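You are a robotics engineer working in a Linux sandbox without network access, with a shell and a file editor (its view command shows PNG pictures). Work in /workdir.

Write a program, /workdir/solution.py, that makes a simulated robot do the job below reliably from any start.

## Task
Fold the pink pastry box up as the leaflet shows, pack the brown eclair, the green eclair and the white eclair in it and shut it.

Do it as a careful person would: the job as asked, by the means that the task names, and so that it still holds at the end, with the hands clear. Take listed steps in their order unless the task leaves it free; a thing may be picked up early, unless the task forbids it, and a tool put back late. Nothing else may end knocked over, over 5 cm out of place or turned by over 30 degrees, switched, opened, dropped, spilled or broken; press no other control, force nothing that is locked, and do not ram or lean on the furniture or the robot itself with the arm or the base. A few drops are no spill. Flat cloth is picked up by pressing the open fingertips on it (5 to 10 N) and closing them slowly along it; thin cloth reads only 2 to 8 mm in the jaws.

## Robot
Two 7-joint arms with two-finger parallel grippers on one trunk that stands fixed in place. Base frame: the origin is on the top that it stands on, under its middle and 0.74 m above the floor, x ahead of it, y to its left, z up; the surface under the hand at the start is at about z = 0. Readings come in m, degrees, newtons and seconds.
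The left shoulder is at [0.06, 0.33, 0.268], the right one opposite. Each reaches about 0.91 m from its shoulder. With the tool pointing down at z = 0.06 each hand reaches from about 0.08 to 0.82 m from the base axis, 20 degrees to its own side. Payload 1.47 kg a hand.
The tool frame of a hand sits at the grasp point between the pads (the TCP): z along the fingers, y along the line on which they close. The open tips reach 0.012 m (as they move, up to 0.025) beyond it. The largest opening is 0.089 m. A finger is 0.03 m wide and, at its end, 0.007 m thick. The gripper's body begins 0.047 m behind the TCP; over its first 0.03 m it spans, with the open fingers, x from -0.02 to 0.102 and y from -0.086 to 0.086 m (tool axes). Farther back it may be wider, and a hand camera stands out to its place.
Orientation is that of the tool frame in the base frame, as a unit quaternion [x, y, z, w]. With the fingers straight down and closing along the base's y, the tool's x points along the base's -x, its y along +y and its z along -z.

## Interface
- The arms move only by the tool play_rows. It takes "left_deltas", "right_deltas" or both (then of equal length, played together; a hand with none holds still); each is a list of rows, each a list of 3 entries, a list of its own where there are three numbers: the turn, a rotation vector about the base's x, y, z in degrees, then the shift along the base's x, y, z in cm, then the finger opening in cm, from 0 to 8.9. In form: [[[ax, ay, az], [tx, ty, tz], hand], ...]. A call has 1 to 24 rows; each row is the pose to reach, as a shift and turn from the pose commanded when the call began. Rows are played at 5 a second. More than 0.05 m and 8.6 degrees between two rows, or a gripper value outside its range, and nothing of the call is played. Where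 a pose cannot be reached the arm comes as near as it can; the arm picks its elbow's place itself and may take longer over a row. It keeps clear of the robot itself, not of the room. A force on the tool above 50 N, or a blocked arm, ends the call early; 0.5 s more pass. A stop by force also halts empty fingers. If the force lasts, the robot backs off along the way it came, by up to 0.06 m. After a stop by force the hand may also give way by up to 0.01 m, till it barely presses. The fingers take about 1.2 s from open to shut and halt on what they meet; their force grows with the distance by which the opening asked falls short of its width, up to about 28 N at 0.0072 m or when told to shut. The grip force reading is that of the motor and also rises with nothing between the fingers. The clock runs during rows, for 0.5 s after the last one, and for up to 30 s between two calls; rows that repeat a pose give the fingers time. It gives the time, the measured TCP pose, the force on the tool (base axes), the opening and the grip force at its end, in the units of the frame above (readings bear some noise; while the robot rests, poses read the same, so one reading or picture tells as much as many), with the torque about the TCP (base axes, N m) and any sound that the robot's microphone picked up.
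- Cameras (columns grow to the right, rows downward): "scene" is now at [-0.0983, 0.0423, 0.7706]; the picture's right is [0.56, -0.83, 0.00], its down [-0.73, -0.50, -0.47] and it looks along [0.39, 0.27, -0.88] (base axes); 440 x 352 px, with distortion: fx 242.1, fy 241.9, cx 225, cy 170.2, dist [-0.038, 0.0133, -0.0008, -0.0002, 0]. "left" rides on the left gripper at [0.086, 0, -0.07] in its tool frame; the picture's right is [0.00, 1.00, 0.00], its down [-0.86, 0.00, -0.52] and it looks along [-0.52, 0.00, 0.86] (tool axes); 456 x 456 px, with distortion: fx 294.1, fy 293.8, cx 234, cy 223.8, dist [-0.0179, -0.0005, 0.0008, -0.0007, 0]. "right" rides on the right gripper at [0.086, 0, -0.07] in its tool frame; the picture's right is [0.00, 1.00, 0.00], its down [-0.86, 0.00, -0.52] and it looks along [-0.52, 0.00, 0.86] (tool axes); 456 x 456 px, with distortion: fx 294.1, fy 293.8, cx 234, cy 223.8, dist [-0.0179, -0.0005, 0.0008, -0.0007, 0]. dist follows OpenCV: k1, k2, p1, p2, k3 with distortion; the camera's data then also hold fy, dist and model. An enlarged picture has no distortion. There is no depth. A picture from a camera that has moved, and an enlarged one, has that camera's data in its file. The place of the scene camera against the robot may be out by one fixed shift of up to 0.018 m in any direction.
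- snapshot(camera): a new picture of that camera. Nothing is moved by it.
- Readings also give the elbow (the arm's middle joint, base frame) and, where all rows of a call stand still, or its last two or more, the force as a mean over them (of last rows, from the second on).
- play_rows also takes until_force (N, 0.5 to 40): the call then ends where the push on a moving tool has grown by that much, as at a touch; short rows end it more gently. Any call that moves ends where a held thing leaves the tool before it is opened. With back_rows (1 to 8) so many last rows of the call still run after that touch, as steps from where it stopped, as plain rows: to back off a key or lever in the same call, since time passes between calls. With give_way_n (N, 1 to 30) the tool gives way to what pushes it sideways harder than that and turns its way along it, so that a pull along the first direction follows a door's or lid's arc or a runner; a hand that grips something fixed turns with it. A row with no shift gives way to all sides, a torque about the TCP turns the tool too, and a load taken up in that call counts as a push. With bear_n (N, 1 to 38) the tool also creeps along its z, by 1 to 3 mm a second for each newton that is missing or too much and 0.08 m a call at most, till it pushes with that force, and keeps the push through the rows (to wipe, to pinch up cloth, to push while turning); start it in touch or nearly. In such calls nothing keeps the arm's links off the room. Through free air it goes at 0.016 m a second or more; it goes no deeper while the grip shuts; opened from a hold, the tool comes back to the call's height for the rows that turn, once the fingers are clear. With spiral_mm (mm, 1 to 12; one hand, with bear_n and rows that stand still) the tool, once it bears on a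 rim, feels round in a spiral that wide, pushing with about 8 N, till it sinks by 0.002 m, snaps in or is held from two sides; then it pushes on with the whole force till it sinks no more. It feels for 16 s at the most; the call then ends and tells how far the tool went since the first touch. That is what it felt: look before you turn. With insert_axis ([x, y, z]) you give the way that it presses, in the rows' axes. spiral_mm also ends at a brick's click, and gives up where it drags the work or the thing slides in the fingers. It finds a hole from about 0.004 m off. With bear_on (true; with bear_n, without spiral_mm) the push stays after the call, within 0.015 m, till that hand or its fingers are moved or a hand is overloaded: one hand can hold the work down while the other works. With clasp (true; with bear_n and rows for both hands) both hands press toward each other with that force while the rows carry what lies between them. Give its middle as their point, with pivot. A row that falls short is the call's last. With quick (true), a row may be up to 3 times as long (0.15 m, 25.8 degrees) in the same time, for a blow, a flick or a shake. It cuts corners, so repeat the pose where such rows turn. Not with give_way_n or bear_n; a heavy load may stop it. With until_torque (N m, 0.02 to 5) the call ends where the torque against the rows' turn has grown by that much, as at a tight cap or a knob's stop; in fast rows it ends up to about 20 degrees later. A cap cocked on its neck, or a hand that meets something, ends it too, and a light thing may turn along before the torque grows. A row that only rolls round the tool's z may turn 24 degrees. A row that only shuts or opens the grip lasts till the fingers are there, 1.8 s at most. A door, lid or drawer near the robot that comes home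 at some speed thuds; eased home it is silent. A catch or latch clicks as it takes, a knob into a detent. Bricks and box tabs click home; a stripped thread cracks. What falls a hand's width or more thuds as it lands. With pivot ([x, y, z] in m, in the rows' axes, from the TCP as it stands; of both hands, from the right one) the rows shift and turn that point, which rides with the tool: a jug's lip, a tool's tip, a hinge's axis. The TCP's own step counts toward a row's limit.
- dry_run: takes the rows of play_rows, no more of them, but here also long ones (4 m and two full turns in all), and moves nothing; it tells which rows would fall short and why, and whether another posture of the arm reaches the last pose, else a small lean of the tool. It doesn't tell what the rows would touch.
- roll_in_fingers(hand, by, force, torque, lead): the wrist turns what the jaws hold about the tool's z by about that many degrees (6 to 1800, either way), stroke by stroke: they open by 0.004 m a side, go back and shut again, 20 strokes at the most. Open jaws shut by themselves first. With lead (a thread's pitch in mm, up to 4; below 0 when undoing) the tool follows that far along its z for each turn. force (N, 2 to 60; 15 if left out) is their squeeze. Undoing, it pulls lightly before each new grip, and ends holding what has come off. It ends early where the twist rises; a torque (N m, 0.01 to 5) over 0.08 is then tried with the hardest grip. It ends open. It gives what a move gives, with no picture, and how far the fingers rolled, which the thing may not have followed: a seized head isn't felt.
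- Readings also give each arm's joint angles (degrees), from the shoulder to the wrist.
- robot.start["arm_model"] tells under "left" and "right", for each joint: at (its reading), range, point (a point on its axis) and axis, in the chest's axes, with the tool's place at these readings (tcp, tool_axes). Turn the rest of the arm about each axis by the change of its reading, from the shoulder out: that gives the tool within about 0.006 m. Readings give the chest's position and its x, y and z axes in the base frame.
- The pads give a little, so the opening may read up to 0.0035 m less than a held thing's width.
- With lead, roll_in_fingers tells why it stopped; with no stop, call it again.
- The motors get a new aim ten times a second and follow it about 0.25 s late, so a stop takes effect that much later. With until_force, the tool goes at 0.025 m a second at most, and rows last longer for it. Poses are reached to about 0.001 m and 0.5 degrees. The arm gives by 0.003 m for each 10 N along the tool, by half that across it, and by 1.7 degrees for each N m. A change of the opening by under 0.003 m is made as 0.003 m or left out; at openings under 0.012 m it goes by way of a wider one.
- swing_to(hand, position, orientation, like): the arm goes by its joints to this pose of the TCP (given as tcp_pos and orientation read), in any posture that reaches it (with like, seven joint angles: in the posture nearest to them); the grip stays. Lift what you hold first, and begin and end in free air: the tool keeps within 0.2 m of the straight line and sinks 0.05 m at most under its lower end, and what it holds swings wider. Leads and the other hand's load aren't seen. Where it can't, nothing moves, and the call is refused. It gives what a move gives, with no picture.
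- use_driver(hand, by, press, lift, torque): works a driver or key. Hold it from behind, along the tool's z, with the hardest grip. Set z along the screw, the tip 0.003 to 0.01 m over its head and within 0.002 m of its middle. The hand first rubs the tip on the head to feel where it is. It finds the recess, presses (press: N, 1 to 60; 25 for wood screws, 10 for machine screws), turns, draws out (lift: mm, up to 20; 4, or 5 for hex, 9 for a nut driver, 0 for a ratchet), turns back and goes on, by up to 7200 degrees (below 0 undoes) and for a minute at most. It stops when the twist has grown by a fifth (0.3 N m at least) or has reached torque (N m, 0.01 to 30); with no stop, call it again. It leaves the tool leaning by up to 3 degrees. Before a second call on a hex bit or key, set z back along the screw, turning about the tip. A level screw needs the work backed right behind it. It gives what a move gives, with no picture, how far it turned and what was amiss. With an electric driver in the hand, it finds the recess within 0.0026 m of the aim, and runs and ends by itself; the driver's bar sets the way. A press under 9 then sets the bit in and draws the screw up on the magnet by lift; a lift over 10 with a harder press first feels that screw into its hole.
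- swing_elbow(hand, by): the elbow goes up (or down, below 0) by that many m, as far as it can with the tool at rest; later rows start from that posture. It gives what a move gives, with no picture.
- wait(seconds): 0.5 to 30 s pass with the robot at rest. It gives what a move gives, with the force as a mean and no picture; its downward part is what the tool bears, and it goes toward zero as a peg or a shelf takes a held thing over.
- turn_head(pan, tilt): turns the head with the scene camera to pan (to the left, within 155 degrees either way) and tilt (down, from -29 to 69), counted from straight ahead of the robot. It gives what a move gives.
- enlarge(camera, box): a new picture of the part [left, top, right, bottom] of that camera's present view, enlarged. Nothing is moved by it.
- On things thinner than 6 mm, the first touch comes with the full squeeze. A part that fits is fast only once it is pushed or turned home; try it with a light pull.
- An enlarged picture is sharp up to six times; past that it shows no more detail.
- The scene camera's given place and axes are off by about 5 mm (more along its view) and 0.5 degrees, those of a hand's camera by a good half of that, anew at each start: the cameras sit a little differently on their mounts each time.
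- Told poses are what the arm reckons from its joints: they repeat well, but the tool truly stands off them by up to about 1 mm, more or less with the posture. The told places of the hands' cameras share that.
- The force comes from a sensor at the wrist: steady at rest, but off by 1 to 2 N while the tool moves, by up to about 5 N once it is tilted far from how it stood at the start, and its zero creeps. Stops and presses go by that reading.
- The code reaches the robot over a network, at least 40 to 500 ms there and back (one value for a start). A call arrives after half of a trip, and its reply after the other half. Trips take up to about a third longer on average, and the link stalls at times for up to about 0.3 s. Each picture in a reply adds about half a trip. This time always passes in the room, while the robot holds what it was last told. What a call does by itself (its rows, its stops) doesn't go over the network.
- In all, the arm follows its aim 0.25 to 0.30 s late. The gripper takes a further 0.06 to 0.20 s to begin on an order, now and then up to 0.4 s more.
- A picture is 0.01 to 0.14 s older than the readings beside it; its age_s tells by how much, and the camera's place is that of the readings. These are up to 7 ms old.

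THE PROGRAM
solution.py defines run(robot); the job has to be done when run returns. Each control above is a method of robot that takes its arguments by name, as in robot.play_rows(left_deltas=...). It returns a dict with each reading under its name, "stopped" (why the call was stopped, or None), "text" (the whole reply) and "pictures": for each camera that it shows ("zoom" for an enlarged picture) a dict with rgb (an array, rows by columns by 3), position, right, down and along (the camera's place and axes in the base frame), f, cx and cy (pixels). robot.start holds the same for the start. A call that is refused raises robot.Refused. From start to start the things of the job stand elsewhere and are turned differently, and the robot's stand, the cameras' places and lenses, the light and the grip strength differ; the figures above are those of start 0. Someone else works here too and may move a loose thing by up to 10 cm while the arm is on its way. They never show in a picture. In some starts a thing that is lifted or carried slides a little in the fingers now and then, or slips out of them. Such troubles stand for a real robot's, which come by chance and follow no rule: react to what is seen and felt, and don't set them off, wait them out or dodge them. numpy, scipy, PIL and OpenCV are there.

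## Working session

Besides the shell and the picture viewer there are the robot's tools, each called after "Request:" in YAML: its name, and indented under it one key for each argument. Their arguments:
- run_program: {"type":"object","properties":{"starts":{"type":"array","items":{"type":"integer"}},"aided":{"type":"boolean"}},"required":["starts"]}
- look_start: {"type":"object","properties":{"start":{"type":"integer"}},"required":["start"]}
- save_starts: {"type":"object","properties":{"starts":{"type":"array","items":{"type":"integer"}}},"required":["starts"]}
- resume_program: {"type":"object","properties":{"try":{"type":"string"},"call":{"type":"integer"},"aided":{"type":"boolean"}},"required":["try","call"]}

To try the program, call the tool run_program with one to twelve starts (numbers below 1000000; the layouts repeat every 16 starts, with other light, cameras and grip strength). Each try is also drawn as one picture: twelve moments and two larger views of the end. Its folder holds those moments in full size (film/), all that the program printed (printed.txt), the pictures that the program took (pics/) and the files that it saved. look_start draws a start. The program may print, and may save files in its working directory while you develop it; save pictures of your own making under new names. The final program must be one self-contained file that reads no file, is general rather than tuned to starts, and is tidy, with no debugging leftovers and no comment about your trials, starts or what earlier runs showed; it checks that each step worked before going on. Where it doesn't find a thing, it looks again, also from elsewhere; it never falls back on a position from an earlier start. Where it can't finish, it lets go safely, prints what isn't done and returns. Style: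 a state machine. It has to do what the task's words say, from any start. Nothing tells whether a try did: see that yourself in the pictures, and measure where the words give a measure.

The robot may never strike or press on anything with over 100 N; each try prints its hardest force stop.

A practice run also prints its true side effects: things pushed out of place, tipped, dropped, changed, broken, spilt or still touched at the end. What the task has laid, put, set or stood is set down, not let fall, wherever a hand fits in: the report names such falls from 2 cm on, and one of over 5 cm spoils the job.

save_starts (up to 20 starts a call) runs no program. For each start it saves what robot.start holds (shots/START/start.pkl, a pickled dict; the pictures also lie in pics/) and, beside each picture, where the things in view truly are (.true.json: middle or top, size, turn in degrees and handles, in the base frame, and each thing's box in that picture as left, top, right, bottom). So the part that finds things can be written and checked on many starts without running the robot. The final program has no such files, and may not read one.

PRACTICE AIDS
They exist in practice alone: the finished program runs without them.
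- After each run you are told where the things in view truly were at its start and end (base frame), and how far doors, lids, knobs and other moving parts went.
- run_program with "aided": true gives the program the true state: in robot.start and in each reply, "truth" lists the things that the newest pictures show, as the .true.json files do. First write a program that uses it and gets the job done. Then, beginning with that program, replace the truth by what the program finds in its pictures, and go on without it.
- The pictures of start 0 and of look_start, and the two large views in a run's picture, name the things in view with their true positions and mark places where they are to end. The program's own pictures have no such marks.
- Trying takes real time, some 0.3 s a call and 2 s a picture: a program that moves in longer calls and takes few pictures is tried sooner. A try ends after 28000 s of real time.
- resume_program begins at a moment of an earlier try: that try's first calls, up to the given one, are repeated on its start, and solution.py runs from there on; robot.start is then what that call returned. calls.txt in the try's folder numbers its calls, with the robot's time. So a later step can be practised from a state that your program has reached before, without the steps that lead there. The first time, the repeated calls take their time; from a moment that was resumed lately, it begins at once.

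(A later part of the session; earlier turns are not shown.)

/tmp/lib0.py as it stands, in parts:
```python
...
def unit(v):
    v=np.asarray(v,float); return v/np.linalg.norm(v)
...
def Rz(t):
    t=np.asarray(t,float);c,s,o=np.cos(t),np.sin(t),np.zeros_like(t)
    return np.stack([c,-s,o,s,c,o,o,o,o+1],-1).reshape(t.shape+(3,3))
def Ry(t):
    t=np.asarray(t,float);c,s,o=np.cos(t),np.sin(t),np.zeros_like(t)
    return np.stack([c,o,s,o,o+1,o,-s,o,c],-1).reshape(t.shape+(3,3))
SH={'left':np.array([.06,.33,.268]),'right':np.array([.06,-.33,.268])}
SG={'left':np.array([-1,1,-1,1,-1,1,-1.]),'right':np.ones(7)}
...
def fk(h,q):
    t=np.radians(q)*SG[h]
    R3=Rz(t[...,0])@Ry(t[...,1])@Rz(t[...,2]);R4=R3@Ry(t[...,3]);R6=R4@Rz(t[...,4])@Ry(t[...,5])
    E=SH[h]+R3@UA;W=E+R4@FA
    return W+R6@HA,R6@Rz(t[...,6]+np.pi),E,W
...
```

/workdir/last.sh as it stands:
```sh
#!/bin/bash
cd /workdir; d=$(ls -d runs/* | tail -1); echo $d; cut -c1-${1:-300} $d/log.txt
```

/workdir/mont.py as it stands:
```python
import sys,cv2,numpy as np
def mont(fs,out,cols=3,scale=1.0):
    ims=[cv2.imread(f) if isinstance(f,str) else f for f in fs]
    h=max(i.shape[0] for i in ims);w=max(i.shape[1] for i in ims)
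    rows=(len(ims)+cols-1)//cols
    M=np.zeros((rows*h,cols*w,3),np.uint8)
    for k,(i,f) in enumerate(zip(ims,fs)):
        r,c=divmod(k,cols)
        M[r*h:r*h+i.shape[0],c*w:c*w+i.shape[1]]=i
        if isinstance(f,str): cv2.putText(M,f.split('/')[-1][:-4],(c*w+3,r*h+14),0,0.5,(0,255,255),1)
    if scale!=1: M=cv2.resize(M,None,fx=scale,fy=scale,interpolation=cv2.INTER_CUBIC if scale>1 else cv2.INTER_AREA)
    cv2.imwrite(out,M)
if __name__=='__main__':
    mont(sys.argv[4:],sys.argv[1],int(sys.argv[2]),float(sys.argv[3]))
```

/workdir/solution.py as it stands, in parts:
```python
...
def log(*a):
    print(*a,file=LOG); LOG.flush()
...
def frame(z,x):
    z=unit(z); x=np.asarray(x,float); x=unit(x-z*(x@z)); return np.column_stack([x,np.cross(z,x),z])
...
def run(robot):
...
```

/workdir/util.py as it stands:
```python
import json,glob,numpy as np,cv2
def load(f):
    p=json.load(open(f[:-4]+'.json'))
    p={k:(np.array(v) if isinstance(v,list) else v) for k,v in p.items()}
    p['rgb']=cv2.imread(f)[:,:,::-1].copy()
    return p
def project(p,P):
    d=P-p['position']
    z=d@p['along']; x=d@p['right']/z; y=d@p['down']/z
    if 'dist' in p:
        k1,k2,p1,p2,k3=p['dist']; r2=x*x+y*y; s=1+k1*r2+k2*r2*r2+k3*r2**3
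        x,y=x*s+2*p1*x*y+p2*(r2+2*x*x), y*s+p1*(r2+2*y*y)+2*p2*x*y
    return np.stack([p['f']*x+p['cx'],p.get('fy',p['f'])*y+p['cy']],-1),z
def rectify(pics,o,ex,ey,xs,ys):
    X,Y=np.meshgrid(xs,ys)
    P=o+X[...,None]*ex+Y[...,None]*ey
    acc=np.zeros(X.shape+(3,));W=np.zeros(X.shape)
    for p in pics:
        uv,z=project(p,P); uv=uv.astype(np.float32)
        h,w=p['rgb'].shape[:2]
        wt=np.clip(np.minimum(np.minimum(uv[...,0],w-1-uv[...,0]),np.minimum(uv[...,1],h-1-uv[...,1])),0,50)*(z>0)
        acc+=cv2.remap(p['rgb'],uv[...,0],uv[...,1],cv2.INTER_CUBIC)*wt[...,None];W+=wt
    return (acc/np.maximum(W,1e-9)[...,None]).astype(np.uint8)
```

View /workdir/view/m.png

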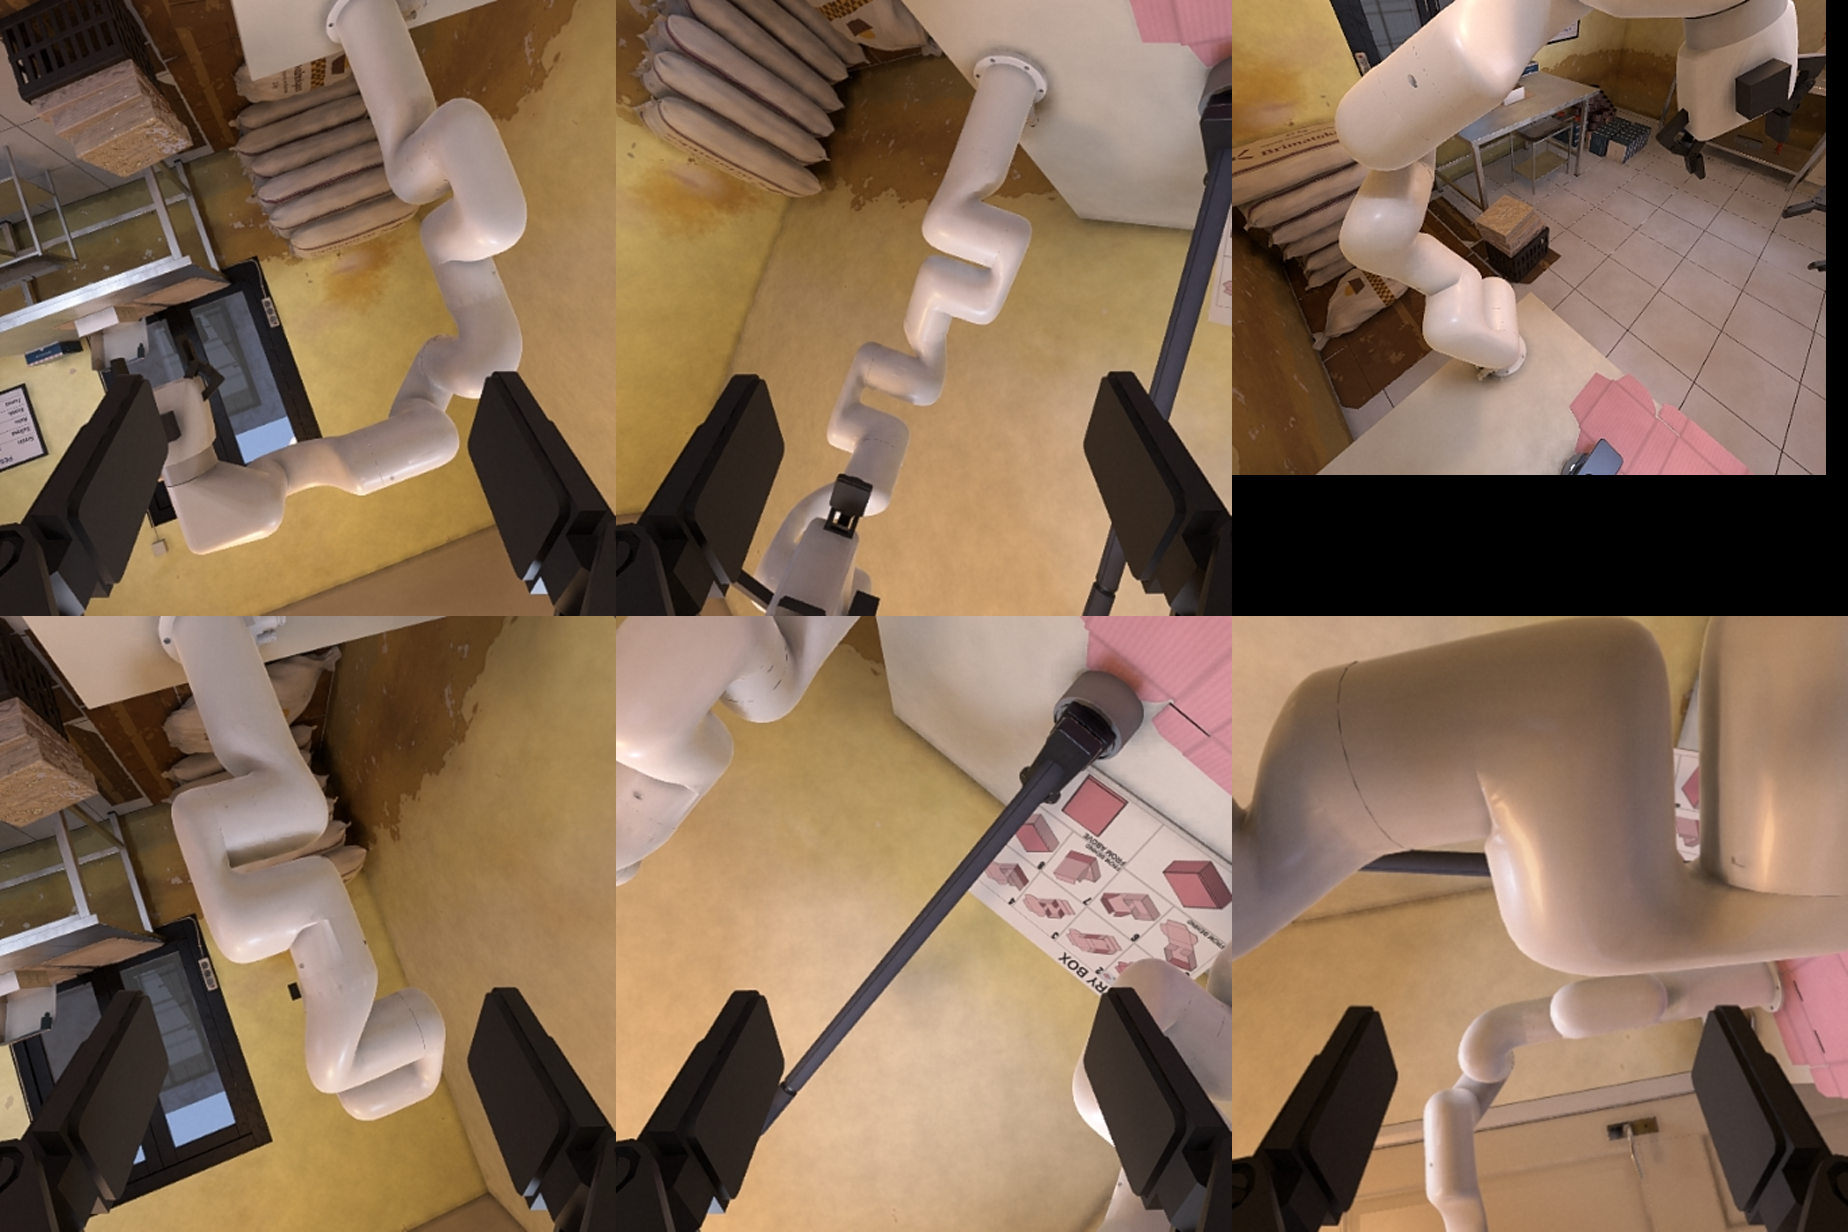

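```bash
cd /tmp; cat > /tmp/ov.py <<'E'
from lib0 import *
import pickle,cv2,sys
sys.path.insert(0,'/workdir')
from util import project,load
from mont import mont
shots,data=pickle.load(open('/workdir/runs/014_start5/d.pkl','rb'))
for s in(7,13):
    d=pickle.load(open(f'/workdir/shots/{s}/start.pkl','rb'));shots.append((d['pictures']['scene'],d['left_joint angles'],d['right_joint angles']))
shots.append((load('/workdir/runs/005_start5/pics/005_right.png'),[-19.4, 108.4, 141.7, 118.8, -81.9, 143.6, -175.3],None))
CAPS=[(0,(0,0,-250),(0,0,-90),50),(1,(0,0,-90),(0,25,0),50),(1,(0,25,0),(0,-40,0),50),
(2,(0,-85,0),(0,-85,100),48),(2,(0,-85,100),(0,0,105),46),(2,(0,0,105),(0,0,190),47),
(3,(0,0,190),(52,-20,293),45),(3,(52,-20,293),(52,40,293),45),
(4,(0,75,0),(-77,75,80),42),(4,(-77,75,85),(-77,0,95),42),(4,(-77,0,95),(-77,0,220),42),
(5,(0,0,-130),(0,65,-80),38),(5,(0,65,-80),(0,65,0),40),
(6,(0,-10,0),(0,30,0),42),(6,(0,-10,0),(-76,0,0),42),(6,(-76,0,-20),(-76,0,130),42),
(7,(0,-18,-85),(0,18,-85),38),(7,(86,0,-75),(86,0,-75),22),(7,(-40,0,-90),(-40,0,-90),25)]
def frames(h,q):
    t=np.radians(q)*SG[h];R=[np.eye(3)]
    for i in range(7): R.append(R[-1]@(Ry(t[i]) if i%2 else Rz(t[i]+(np.pi if i==6 else 0))))
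    p,_,E,W=fk(h,np.array(q));return R,[SH[h]]*4+[E,W,W,p]
ims=[]
for k,(p,ql,qr) in enumerate(shots):
    if k==2: continue
    im=p['rgb'][:,:,::-1].copy()
    groups=[]
    for h,q in(('left',ql),('right',qr)):
        if q is None: continue
        R,O=frames(h,q);groups.append([(O[l]+R[l]@np.array(a)/1e3,O[l]+R[l]@np.array(b)/1e3,r/1e3) for l,a,b,r in CAPS])
    groups.append([(np.array([-.0,0,.02]),np.array([0,0,.02]),.06),(np.array([0,0,.1]),np.array([-.1,0,.77]),.025)])
    for G in groups:
        m=np.zeros(im.shape[:2],np.uint8)
        for a,b,r in G:
            P=np.linspace(a,b,12);uv,z=project(p,P)
            for (u,v),zz in zip(uv,z):
                if zz>.22 and abs(u)<900 and abs(v)<900: cv2.circle(m,(int(u),int(v)),int(r*p['f']/zz),255,-1)
        cv2.drawContours(im,cv2.findContours(m,cv2.RETR_LIST,1)[0],-1,(0,255,0),1)
    ims.append(im)
mont(ims,'/workdir/view/m.png',4)
def ray(p,u,v): return unit(p['along']+p['right']*(u-p['cx'])/p['f']+p['down']*(v-p['cy'])/p['f'])
p=shots[4][0];print(p['position'])
for u,v in((1112,672),(1085,725),(1060,690),(1140,725),(1045,775),(790,1090),(1025,773)):
    r=ray(p,(u-616)/1.35,(v-616)/1.35);print([(p['position']+r*(x-p['position'][0])/r[0]).round(3) for x in(.05,0,-.07)])
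E
python3 ov.py
```

```text
[0.5011 0.0001 0.349 ]
[array([0.05 , 0.022, 0.004]), array([ 0.   ,  0.024, -0.034]), array([-0.07 ,  0.028, -0.087])]
[array([0.05 , 0.007, 0.07 ]), array([0.   , 0.007, 0.039]), array([-0.07 ,  0.008, -0.004])]
[array([0.05 , 0.054, 0.058]), array([0.   , 0.06 , 0.025]), array([-0.07 ,  0.068, -0.02 ])]
[array([ 0.05 , -0.041,  0.03 ]), array([ 0.   , -0.046, -0.005]), array([-0.07 , -0.052, -0.055])]
[array([0.05 , 0.005, 0.143]), array([0.   , 0.006, 0.12 ]), array([-0.07 ,  0.007,  0.088])]
[array([ 0.05 , -0.002,  0.603]), array([ 0.   , -0.002,  0.631]), array([-0.07 , -0.003,  0.671])]
[array([0.05 , 0.024, 0.155]), array([0.   , 0.027, 0.134]), array([-0.07 ,  0.03 ,  0.104])]
```

View /workdir/view/m.png

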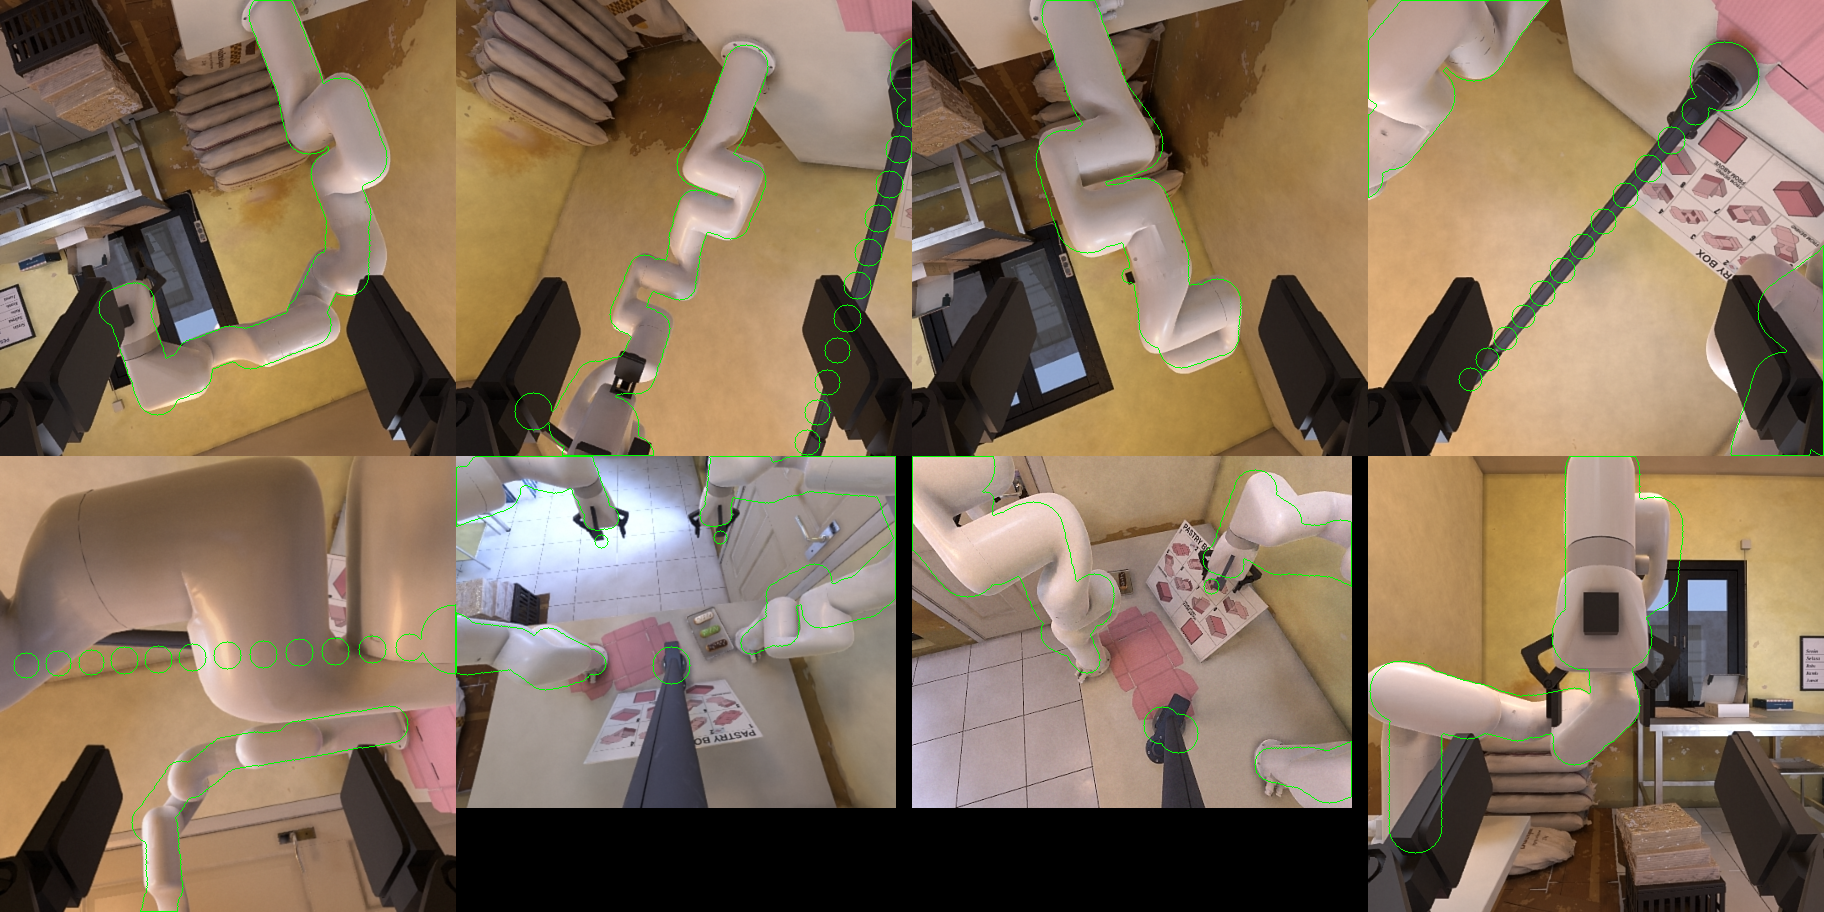

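```bash
cd /workdir; mkdir -p src
cat > src/a_geometry.py <<'E'
"""Folds the pastry box as its leaflet shows, packs the three eclairs and shuts the lid."""
import itertools

import cv2
import numpy as np
from scipy import ndimage, optimize
from scipy.spatial.transform import Rotation

HANDS = ("left", "right")
OTHER = {"left": "right", "right": "left"}
X, Y, Z = np.eye(3)


class Trouble(Exception):
    """A step did not go as it should; the state machine decides what follows."""


# ---------------------------------------------------------------- geometry

def unit(v):
    v = np.asarray(v, float)
    return v / np.linalg.norm(v, axis=-1, keepdims=True)


def length(v):
    return np.sqrt(np.einsum("...i,...i", v, v))


def turn(axis, degrees):
    return Rotation.from_rotvec(unit(axis) * np.radians(degrees)).as_matrix()


def heading(degrees):
    return turn(Z, degrees)[:, 0]


def bearing(v):
    return np.degrees(np.arctan2(v[1], v[0]))


def wrap(degrees, period=360):
    return (degrees + period / 2) % period - period / 2


def transposed(m):
    return np.swapaxes(m, -1, -2)


def apply(m, v):
    return (m @ np.asarray(v)[..., None])[..., 0]


def pointing_down(yaw, lean=0.0, toward=0.0):
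    """Tool axes with the camera side at `yaw` and the wrist leaning to the bearing `toward`."""
    return turn(heading(toward + 90), lean) @ turn(Z, yaw) @ np.diag([1.0, -1.0, -1.0])


class Place:
    """Where a thing stands on the table: a point and a yaw."""

    def __init__(self, x, y, yaw):
        self.origin = np.array([x, y, 0.0])
        self.yaw = yaw
        self.axes = turn(Z, yaw)

    def to_base(self, points):
        return np.asarray(points) @ self.axes.T + self.origin

    def to_local(self, points):
        return (np.asarray(points) - self.origin) @ self.axes

    def moved(self, dx, dy, dyaw=0.0):
        return Place(self.origin[0] + dx, self.origin[1] + dy, self.yaw + dyaw)


def block_distance(points, low, high):
    beyond = np.maximum(np.asarray(low) - points, points - np.asarray(high))
    return length(np.maximum(beyond, 0)) + np.minimum(beyond.max(-1), 0)


# ---------------------------------------------------------------- the box
# Box frame: origin under the middle of the floor, x to the right side, y to the lid.

CARD = 0.003


class Panel:
    """A stiff piece of the blank: its outline when flat and the crease that it hangs on."""

    def __init__(self, parent, crease, outward, outline):
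        self.parent = parent
        self.pivot = np.array([crease[0] / 1000, crease[1] / 1000, CARD / 2])
        self.outward = np.array([*outward, 0.0])
        self.axis = np.cross(self.outward, Z)
        self.outline = np.array([[x / 1000, y / 1000, CARD / 2] for x, y in outline])
        if np.cross(self.outline, np.roll(self.outline, -1, 0))[:, 2].sum() < 0:
            self.outline = self.outline[::-1]
        self.low = self.outline.min(0) - Z * CARD / 2
        self.high = self.outline.max(0) + Z * CARD / 2
        self.depth = ((self.outline - self.pivot) @ self.outward).max()


def blank_panels():
    """The cut of the blank, in mm."""
    def mirrored(half):
        return half + [(-x, y) for x, y in reversed(half)]

    panels = {
        "floor": Panel(None, (0, 0), (0, 1), mirrored([(76.5, -69), (76.5, 69)])),
        "front wall": Panel("floor", (0, -69), (0, -1), mirrored([(78, -69), (78, -121)])),
        "wall top": Panel("front wall", (0, -121), (0, -1), mirrored([(74, -121), (74, -128)])),
        "inner wall": Panel("wall top", (0, -128), (0, -1), mirrored(
            [(73.5, -128), (71, -177), (59, -177), (57, -179.5), (26, -179.5), (24, -177)])),
        "back wall": Panel("floor", (0, 69), (0, 1), mirrored([(76.5, 69), (76.5, 120)])),
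        "lid": Panel("back wall", (0, 120), (0, 1), mirrored([(72, 120), (72, 247.5)])),
        "lid flap": Panel("lid", (0, 247.5), (0, 1), mirrored([(66.5, 247.5), (56, 290)])),
    }
    for word, s in (("left", -1), ("right", 1)):
        side = word + " side"
        panels[side] = Panel("floor", (76.5 * s, 0), (s, 0), [
            (x * s, y) for x, y in [(76.5, -66), (127.5, -66), (127.5, 66), (76.5, 66)]])
        for end, e in (("front", -1), ("back", 1)):
            panels[f"{word} {end} ear"] = Panel(side, (76.5 * s, 66 * e), (0, e), [
                (x * s, y * e) for x, y in
                [(79.5, 66), (125.5, 66), (125.5, 105), (115.5, 125), (79.5, 125)]])
        panels[word + " lid wing"] = Panel("lid", (72 * s, 184), (s, 0), [
            (x * s, y) for x, y in [(72, 126), (80.5, 127.5), (89, 133), (98, 142.5), (106.5, 156),
                                    (114.5, 173), (114.5, 224), (72, 241.5)]])
    return panels


PANELS = blank_panels()


def panel_frames(angles):
    """For each panel the turn and shift that take its flat points to the folded box frame."""
    frames = {None: (np.eye(3), np.zeros(3))}
    for name, panel in PANELS.items():
        axes, shift = frames[panel.parent]
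        fold = turn(panel.axis, angles.get(name, 0.0))
        frames[name] = (axes @ fold, shift + axes @ (panel.pivot - fold @ panel.pivot))
    del frames[None]
    return frames

E
cat > src/b_arm.py <<'E'

# ---------------------------------------------------------------- the arms

SHOULDER = {"left": np.array([0.06, 0.33, 0.268]), "right": np.array([0.06, -0.33, 0.268])}
JOINT_SIGN = {"left": np.array([-1.0, 1, -1, 1, -1, 1, -1]), "right": np.ones(7)}
JOINT_LOW = np.array([-175.0, -116, -175, -3, -175, -95, -175])
JOINT_HIGH = np.array([175.0, 118, 175, 181, 175, 178, 175])
UPPER_ARM = np.array([0.0525, 0, 0.293])
FOREARM = np.array([-0.0775, 0, 0.3425])
WRIST_TO_TCP = np.array([-0.076, 0, 0.2468])
FINGER_HALF_WIDTH = 0.015
FINGER_THICKNESS = 0.0055

# Link number, two end points, radius (mm) and sphere count of the left arm's hull.
ARM_HULL = [
    (0, (0, 0, -245), (0, 0, -120), 52, 4), (1, (0, 5, -75), (0, 25, 0), 52, 3),
    (1, (0, -30, 0), (0, -30, 0), 52, 1), (2, (0, -83, 0), (0, -83, 100), 49, 3),
    (2, (0, -40, 105), (0, 0, 110), 48, 2), (2, (0, 0, 160), (0, 0, 210), 49, 2),
    (3, (25, -10, 250), (52, -20, 293), 49, 2), (3, (52, 28, 293), (52, 28, 293), 46, 1),
    (4, (0, 72, 0), (-77, 72, 80), 44, 3), (4, (-77, 35, 90), (-77, 35, 90), 44, 1),
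    (4, (-77, 0, 95), (-77, 0, 220), 44, 4), (5, (0, 45, -85), (0, 55, 0), 39, 3),
    (6, (0, -10, 0), (0, 20, 0), 44, 2), (6, (-38, -3, 0), (-38, -3, 0), 44, 1),
    (6, (-76, 0, -15), (-76, 0, 97), 43, 4),
]
ARM_LINK = np.array([link for link, _, _, _, n in ARM_HULL for _ in range(n)])
ARM_CENTRE = np.vstack([np.linspace(a, b, n) for _, a, b, _, n in ARM_HULL]) / 1000
HAND_RADIUS = [37, 37, 40, 40, 24, 14, 29, 17, 17, 15, 15, 15, 15]
RADIUS = np.array([r for _, _, _, r, n in ARM_HULL for _ in range(n)] + HAND_RADIUS) / 1000
LINK = np.concatenate([ARM_LINK, np.full(len(HAND_RADIUS), 7)])
MOVING = slice(4, None)
PALM = slice(len(ARM_LINK), -4)
FINGERS = slice(-4, None)


def tip_reach(gap):
    """How far the fingertips stand beyond the TCP; the linkage swings them on an arc."""
    return np.sqrt(0.055 ** 2 - (gap / 2 - 0.009) ** 2) - 0.0299


def hand_centres(gap):
    tip, half = tip_reach(gap), gap / 2
    body = [(0, 0.018, -0.08), (0, -0.018, -0.08), (0, 0.01, -0.115), (0, -0.01, -0.115),
            (0.093, 0, -0.082), (0.06, 0, -0.103), (-0.042, 0, -0.1)]
    jaw = [(0.036 + 0.78 * half, tip - 0.073), (half + 0.005, tip - 0.036), (half + 0.003, tip - 0.012)]
    return np.array(body + [(0, s * y, z) for y, z in jaw for s in (1, -1)])


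def about(axis, radians):
    """Stacks of turns about a coordinate axis (1 for y, 2 for z)."""
    i, j = (axis + 1) % 3, (axis + 2) % 3
    m = np.zeros(np.shape(radians) + (3, 3))
    m[..., axis, axis] = 1
    m[..., i, i] = m[..., j, j] = np.cos(radians)
    m[..., j, i] = np.sin(radians)
    m[..., i, j] = -m[..., j, i]
    return m


class Postures:
    """Forward kinematics of one arm for a stack of joint readings."""

    def __init__(self, hand, joints):
        self.hand = hand
        angles = np.radians(np.atleast_2d(joints)) * JOINT_SIGN[hand] + np.pi * np.eye(7)[6]
        axes = [np.tile(np.eye(3), (len(angles), 1, 1))]
        for i in range(7):
            axes.append(axes[-1] @ about(1 if i % 2 else 2, angles[:, i]))
        shoulder = np.tile(SHOULDER[hand], (len(angles), 1))
        self.elbow = shoulder + axes[3] @ UPPER_ARM
        wrist = self.elbow + axes[4] @ FOREARM
        self.tcp = wrist + axes[6] @ WRIST_TO_TCP
        self.tool = axes[7]
        self.axes = np.stack(axes, 1)
        self.origins = np.stack([shoulder] * 4 + [self.elbow, wrist, wrist, self.tcp], 1)

    def jacobian(self):
        spin = np.stack([self.axes[:, i + 1, :, 1 if i % 2 else 2] for i in range(7)], 1)
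        spin = spin * JOINT_SIGN[self.hand][:, None]
        return transposed(np.concatenate([np.cross(spin, self.tcp[:, None] - self.origins[:, 1:]), spin], 2))

    def spheres(self, gap):
        mirror = [1, 1 if self.hand == "left" else -1, 1]
        local = np.vstack([ARM_CENTRE * mirror, hand_centres(gap)])
        parts = [local[LINK == i] @ transposed(self.axes[:, i]) + self.origins[:, i, None] for i in range(8)]
        return np.concatenate(parts, 1)


def joint_margin(joints):
    return np.minimum(joints - JOINT_LOW, JOINT_HIGH - joints).min(-1)


def solve_postures(hand, points, tools, step=8):
    """All postures, by steps of the last joint, for a stack of poses; also the pose of each."""
    t7 = np.radians(np.arange(-164.0, 165, step))
    wrist_axes = np.reshape(tools, (-1, 1, 3, 3)) @ about(2, -t7 - np.pi)
    span = np.reshape(points, (-1, 1, 3)) - wrist_axes @ WRIST_TO_TCP - SHOULDER[hand]
    a, b = length(UPPER_ARM), length(FOREARM)
    bend = np.arctan2(UPPER_ARM[0], UPPER_ARM[2]) - np.arctan2(FOREARM[0], FOREARM[2])
    found = []
    with np.errstate(invalid="ignore"):
        t4 = np.arccos((length(span) ** 2 - a * a - b * b) / (2 * a * b)) + bend
        u = about(1, -t4) @ UPPER_ARM + FOREARM
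        v = apply(transposed(wrist_axes), span)
        roll = np.arcsin(-v[..., 1] / u[..., 0])
        for t5, s in itertools.product((roll, np.pi - roll), (1, -1)):
            t6 = np.arctan2(u[..., 0] * np.cos(t5), u[..., 2]) - np.arctan2(v[..., 0], v[..., 2])
            m = wrist_axes @ about(1, -t6) @ about(2, -t5) @ about(1, -t4)
            found.append(np.stack([np.arctan2(s * m[..., 1, 2], s * m[..., 0, 2]), s * np.arccos(m[..., 2, 2]),
                                   np.arctan2(s * m[..., 2, 1], -s * m[..., 2, 0]), t4, t5, t6, t7 + 0 * t4], -1))
        joints = wrap(np.degrees(np.concatenate(found, 1)) * JOINT_SIGN[hand])
        good = joint_margin(joints) > 8
    return joints[good], np.nonzero(good)[0]


def follow(hand, joints, points, tools):
    """The postures that the controller takes for nearby poses: the least joint motion."""
    for _ in range(3):
        arm = Postures(hand, joints)
        twist = np.cross(transposed(arm.tool), transposed(tools)).sum(-2) / 2
        miss = np.concatenate([points - arm.tcp, twist], 1)
        jac = arm.jacobian()
        pull = np.linalg.solve(jac @ transposed(jac) + 1e-5 * np.eye(6), miss[..., None])
        joints = joints + np.degrees(transposed(jac) @ pull)[..., 0]
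    return joints, length(miss) < 0.002


def hull_gap(a, radius_a, b, radius_b):
    """The least distance between two (stacks of) sets of spheres."""
    squared = length(a)[..., :, None] ** 2 + length(b)[..., None, :] ** 2 - 2 * a @ transposed(b)
    return (np.sqrt(np.maximum(squared, 0)) - radius_a[:, None] - radius_b).min((-1, -2))

E
cat > src/c_rig.py <<'E'

class Rig:
    """The robot's calls in terms of absolute poses; keeps the newest readings."""

    def __init__(self, robot):
        self.robot = robot
        self.reading = robot.start
        self.aim = {hand: self.pose(hand) for hand in HANDS}
        self.gap = {hand: float(np.clip(self.opening(hand), 0, 0.089)) for hand in HANDS}
        self.heard = ""

    def pose(self, hand):
        return (np.array(self.reading[hand + "_tcp_pos"]),
                Rotation.from_quat(self.reading[hand + "_orientation"]).as_matrix())

    def joints(self, hand):
        return np.array(self.reading[hand + "_joint angles"], float)

    def force(self, hand):
        return np.array(self.reading.get(hand + "_mean force", self.reading[hand + "_force"]))

    def opening(self, hand):
        return self.reading[hand + "_finger_gap"]

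    def spheres(self, hand):
        return Postures(hand, self.joints(hand)).spheres(self.gap[hand])[0]

    def call(self, name, **arguments):
        try:
            self.reading = getattr(self.robot, name)(**arguments)
        except self.robot.Refused as refusal:
            raise Trouble(f"{name} was refused: {refusal}")
        self.heard += self.reading["text"]
        stopped = self.reading["stopped"]
        if stopped:
            self.aim = {hand: self.pose(hand) for hand in HANDS}
            if "as much as was asked" not in stopped:
                raise Trouble(stopped)
        return bool(stopped)

    def play(self, hand, poses, gap=None, **options):
        """Plays poses as rows; tells whether a touch ended them."""
        gaps = np.broadcast_to(self.gap[hand] if gap is None else gap, len(poses))
        for first in range(0, len(poses), 24):
            part = list(zip(poses, gaps))[first:first + 24]
            point, tool = self.aim[hand]
            rows = [[Rotation.from_matrix(t @ tool.T).as_rotvec(degrees=True).tolist(),
                     ((p - point) * 100).tolist(), float(g * 100)] for (p, t), g in part]
            self.gap[hand] = float(part[-1][1])
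            if self.call("play_rows", **{hand + "_deltas": rows}, **options):
                return True
            self.aim[hand] = part[-1][0]
            if hand + " hand out of reach" in self.reading["text"]:
                self.aim[hand] = self.pose(hand)
                raise Trouble(f"the {hand} hand fell short")
        return False

    def through(self, hand, points, tool=None, gap=None, step=0.02, rows=1, **options):
        """Goes along straight lines through the points, `step` m a row at most."""
        point, old = self.aim[hand]
        tool = old if tool is None else tool
        poses = []
        for goal in np.reshape(points, (-1, 3)):
            twist = Rotation.from_matrix(tool @ old.T).as_rotvec()
            n = int(max(rows, np.ceil(length(goal - point) / step), np.ceil(np.degrees(length(twist)) / 7)))
            poses += [(point + (goal - point) * k / n, Rotation.from_rotvec(twist * k / n).as_matrix() @ old)
                      for k in range(1, n + 1)]
            point, old = goal, tool
        return self.play(hand, poses, gap, **options)

    def shift(self, hand, by, **options):
        return self.through(hand, self.aim[hand][0] + by, **options)

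    def grip(self, hand, gap):
        if abs(gap - self.gap[hand]) > 1e-4:
            self.shift(hand, 0 * Z, gap=gap)

    def swing(self, hand, joints):
        arm = Postures(hand, joints)
        self.call("swing_to", hand=hand, position=arm.tcp[0].tolist(), like=[float(q) for q in joints],
                  orientation=Rotation.from_matrix(arm.tool[0]).as_quat().tolist())
        self.aim[hand] = (arm.tcp[0], arm.tool[0])

E
cat > src/d_plan.py <<'E'

# ---------------------------------------------------------------- planning

LEAFLET = np.array([0.21, 0.0965, 0.265])    # half width, half depth, height
TRAY = np.array([0.105, 0.07, 0.032])
POST = np.array([[0, 0, 0.02], [0.02, 0, 0.07], [-0.06, 0, 0.05]]
                + [[-0.03 - 0.07 * t, 0, 0.11 + 0.66 * t] for t in np.linspace(0, 1, 17)] + [[-0.12, 0, 0.8]])
POST_RADIUS = np.array([0.062, 0.055, 0.06] + [0.038] * 17 + [0.1])


class World:
    """What is known of the things on the table."""

    def __init__(self):
        self.box = self.leaflet = self.tray = self.table = None
        self.angles = dict.fromkeys(PANELS, 0.0)

    def leaflet_distance(self, points):
        local = self.leaflet.to_local(points)
        face = (local + Y * LEAFLET[1]) @ unit([0, -LEAFLET[2], 2 * LEAFLET[1]])
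        return np.maximum(block_distance(local, -LEAFLET, LEAFLET), face - 0.004)

    def tray_distance(self, points):
        return block_distance(self.tray.to_local(points), -TRAY, TRAY)

    def wall_distance(self, points):
        return 0.62 - np.abs(points[..., 1])

    def room_gap(self, spheres):
        """Clearance of an arm from itself and from all but the box and the other arm."""
        centres = spheres[:, MOVING]
        near = np.minimum(self.leaflet_distance(centres), self.tray_distance(centres))
        near = np.minimum(near, self.wall_distance(centres))
        return np.min([
            (near - RADIUS[MOVING]).min(1),
            (spheres[:, 4:-4, 2] - RADIUS[4:-4]).min(1),
            hull_gap(centres, RADIUS[MOVING], POST, POST_RADIUS),
            hull_gap(spheres[:, LINK <= 2], RADIUS[LINK <= 2], spheres[:, LINK >= 5], RADIUS[LINK >= 5]),
            hull_gap(spheres[:, (LINK == 3) | (LINK == 4)], RADIUS[(LINK == 3) | (LINK == 4)],
                     spheres[:, LINK == 7], RADIUS[LINK == 7])], 0)


def card_gap(box, frames, spheres, part):
    """Clearance of a part of the hand from the panels of the box."""
    local = box.to_local(spheres[:, part])
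    return np.min([(block_distance((local - shift) @ axes, PANELS[name].low, PANELS[name].high)
                    - RADIUS[part]).min(1) for name, (axes, shift) in frames.items()], 0)


class Way:
    """One way for a hand to do its share of a step: TCP points in the box frame, from free air."""

    def __init__(self, points, tool, gap, cost=0.0, **details):
        self.points = np.array(points)
        self.tools = np.broadcast_to(tool, (len(points), 3, 3))
        self.tool = self.tools[0]
        self.gap = gap
        self.cost = cost
        self.__dict__.update(details)


class Choice:
    """A way together with the hand and the postures that carry it out."""

    def __init__(self, hand, way, joints, cost):
        self.hand, self.way, self.joints, self.cost = hand, way, joints, cost
        self.spheres = Postures(hand, joints).spheres(way.gap)


def tightness(gap, wanted=0.03):
    return 3 * np.maximum(1 - gap / wanted, 0) ** 2


def choices(world, box, angles, hand, now, ways, most=40):
    """The best postures in which one arm can go the ways, with the box at the given place."""
    points = box.to_base([way.points for way in ways])
    tools = box.axes @ np.array([way.tools for way in ways])
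    frames = panel_frames(angles)
    joints, which = solve_postures(hand, points[:, 0], tools[:, 0])
    cost = np.array([way.cost for way in ways])[which] + length((joints - now) * [1, 1, 1, 1, 1, 1, 0.6]) / 250
    track, worst = joints[:, None], np.zeros(len(joints))
    for k in range(points.shape[1]):
        good = np.ones(len(joints), bool)
        if k and len(joints):
            joints, good = follow(hand, joints, points[which, k], tools[which, k])
            track = np.concatenate([track, joints[:, None]], 1)
        if not len(joints):
            return []
        arm = Postures(hand, joints)
        spheres = arm.spheres(ways[0].gap)
        gap = world.room_gap(spheres)
        jac = arm.jacobian() * np.array([1, 1, 1, 0.25, 0.25, 0.25])[:, None]
        agility = np.sqrt(np.abs(np.linalg.eigvalsh(jac @ transposed(jac))[:, 0]))
        good &= (gap > 0.008) & (joint_margin(joints) > 8) & (agility > 0.025)
        good &= card_gap(box, frames, spheres, PALM) > 0.001
        worst = np.maximum(worst, tightness(gap) + tightness(joint_margin(joints), 25) + tightness(agility, 0.07)
                           + 2 * np.maximum(0.5 - arm.elbow[:, 2], 0))
        joints, which, cost, track, worst = (a[good] for a in (joints, which, cost, track, worst))
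    kept = []
    for i in np.argsort(cost + worst):
        if all(which[i] != which[j] or np.abs(track[i, 0] - track[j, 0]).max() > 40 for j in kept):
            kept.append(i)
            if len(kept) == most:
                break
    return [Choice(hand, ways[which[i]], track[i], cost[i] + worst[i]) for i in kept]


def best_team(workers, holders):
    """The cheapest pair of choices that keep clear of each other, and its cost."""
    best = (np.inf, None)
    if holders:
        held = np.array([holder.spheres[:, MOVING] for holder in holders])
        costs = np.array([holder.cost for holder in holders])
        for worker in workers:
            if worker.cost + costs[0] > best[0]:
                break
            work, r = worker.spheres[:, MOVING], RADIUS[MOVING]
            gap = np.min([hull_gap(held[:, -1], r, spheres, r) for spheres in work]
                         + [hull_gap(held[:, 0], r, work[k], r) for k in (0, -1)], 0)
            total = np.where(gap > 0.008, worker.cost + costs + tightness(gap), np.inf)
            if total.min() < best[0]:
                best = (total.min(), [worker, holders[total.argmin()]])
    return best


class Route:
    """Finds a way by the joints for one arm while the other stands still."""

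    def __init__(self, world, hand, gap, other_spheres, start, goal):
        self.world, self.hand, self.gap, self.other = world, hand, gap, other_spheres
        self.frames = panel_frames(world.angles)
        self.ends = np.array([start, goal])
        self.end_gaps = self.clearance(self.ends)

    def clearance(self, joints):
        spheres = Postures(self.hand, joints).spheres(self.gap)
        return np.min([self.world.room_gap(spheres),
                       hull_gap(spheres[:, MOVING], RADIUS[MOVING], self.other, RADIUS),
                       card_gap(self.world.box, self.frames, spheres, LINK >= 6),
                       spheres[:, FINGERS, 2].min(1) - 0.02], 0)

    def free_part(self, a, b):
        """The postures from a toward b up to the first tight one, and whether that is all."""
        joints = np.linspace(a, b, int(np.abs(b - a).max() / 2.5) + 2)
        away = np.abs(joints[:, None] - self.ends).max(-1)
        wanted = np.minimum((self.end_gaps - 0.003 + away * 0.0003).min(1), 0.025)
        tight = np.nonzero(self.clearance(joints) < wanted)[0]
        return (joints[:tight[0]], False) if len(tight) else (joints, True)

    def find(self, rounds=300):
        start, goal = self.ends
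        if self.free_part(start, goal)[1]:
            return [start, goal]
        random = np.random.default_rng(0)
        trees = [[[start]], [[goal]]]
        for n in range(rounds):
            target = start + (goal - start) * random.uniform(0, 1, 7) + random.normal(0, 15 + n / 6, 7)
            target = np.clip(target - random.uniform(0, 30) * np.eye(7)[3], JOINT_LOW + 8, JOINT_HIGH - 8)
            halves = {}
            for side in (n % 2, 1 - n % 2):
                branch = min(trees[side], key=lambda path: length(path[-1] - target))
                part, whole = self.free_part(branch[-1], target)
                if len(part) < 4 and not whole:
                    break
                target = part[-1 if whole else -2]
                halves[side] = branch + [target]
                trees[side].append(halves[side])
            if len(halves) == 2 and whole:
                return self.shortened(halves[0] + halves[1][-2::-1], random)
        return None

    def shortened(self, path, random):
        for _ in range(40):
            if len(path) == 2:
                break
            i = random.integers(1, len(path) - 1)
            nearer = path[i] + ((path[i - 1] + path[i + 1]) / 2 - path[i]) * random.uniform(0, 1, 7) ** 2
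            if self.free_part(path[i - 1], path[i + 1])[1]:
                del path[i]
            elif self.free_part(path[i - 1], nearer)[1] and self.free_part(nearer, path[i + 1])[1]:
                path[i] = nearer
        return path


def rest_postures(hand, now):
    """Postures that take an arm up and out of the other's way, the nearest first."""
    found = [np.array([swivel, lean, 0, bend, 0, 180 - lean - bend, np.clip(now[6], -150, 150)])
             for swivel in (0, -20, 20) for lean, bend in ((-25, 120), (-10, 100))]
    return sorted(found, key=lambda joints: length(joints - now))


def travel(rig, world, goals):
    """Brings one or both arms to the given postures, one after the other."""
    def routes(legs):
        at, found = {hand: rig.joints(hand) for hand in HANDS}, []
        for hand, goal in legs:
            other = Postures(OTHER[hand], at[OTHER[hand]]).spheres(rig.gap[OTHER[hand]])[0]
            found.append(Route(world, hand, rig.gap[hand], other, at[hand], goal))
            at[hand] = goal
        if min(route.end_gaps[1] for route in found) < 0.003:
            return None
        paths = list(itertools.takewhile(bool, (route.find() for route in found)))
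        return paths if len(paths) == len(legs) else None

    orders = [list(order) for order in itertools.permutations(goals.items())]
    orders += [[(OTHER[order[0][0]], rest)] + order for order in orders
               for rest in rest_postures(OTHER[order[0][0]], rig.joints(OTHER[order[0][0]]))]
    for legs in orders:
        paths = routes(legs)
        if paths:
            for (hand, _), path in zip(legs, paths):
                for a, b in zip(path, path[1:]):
                    for joints in np.linspace(a, b, int(np.abs((b - a) * [1, 1, 1, 1, 1, 1, 0.5]).max() / 50) + 2)[1:]:
                        rig.swing(hand, joints)
            return
    raise Trouble("no free way for the arms")

E
cat > build.sh <<'E'
#!/bin/bash
cd /workdir; cat src/*.py > /tmp/lib.py; cp /tmp/lib.py solution.py; for f in "$@"; do cat dev/$f.py >> solution.py; done; python3 -m py_compile solution.py
E
chmod +x build.sh
```

```text
(no output)
```

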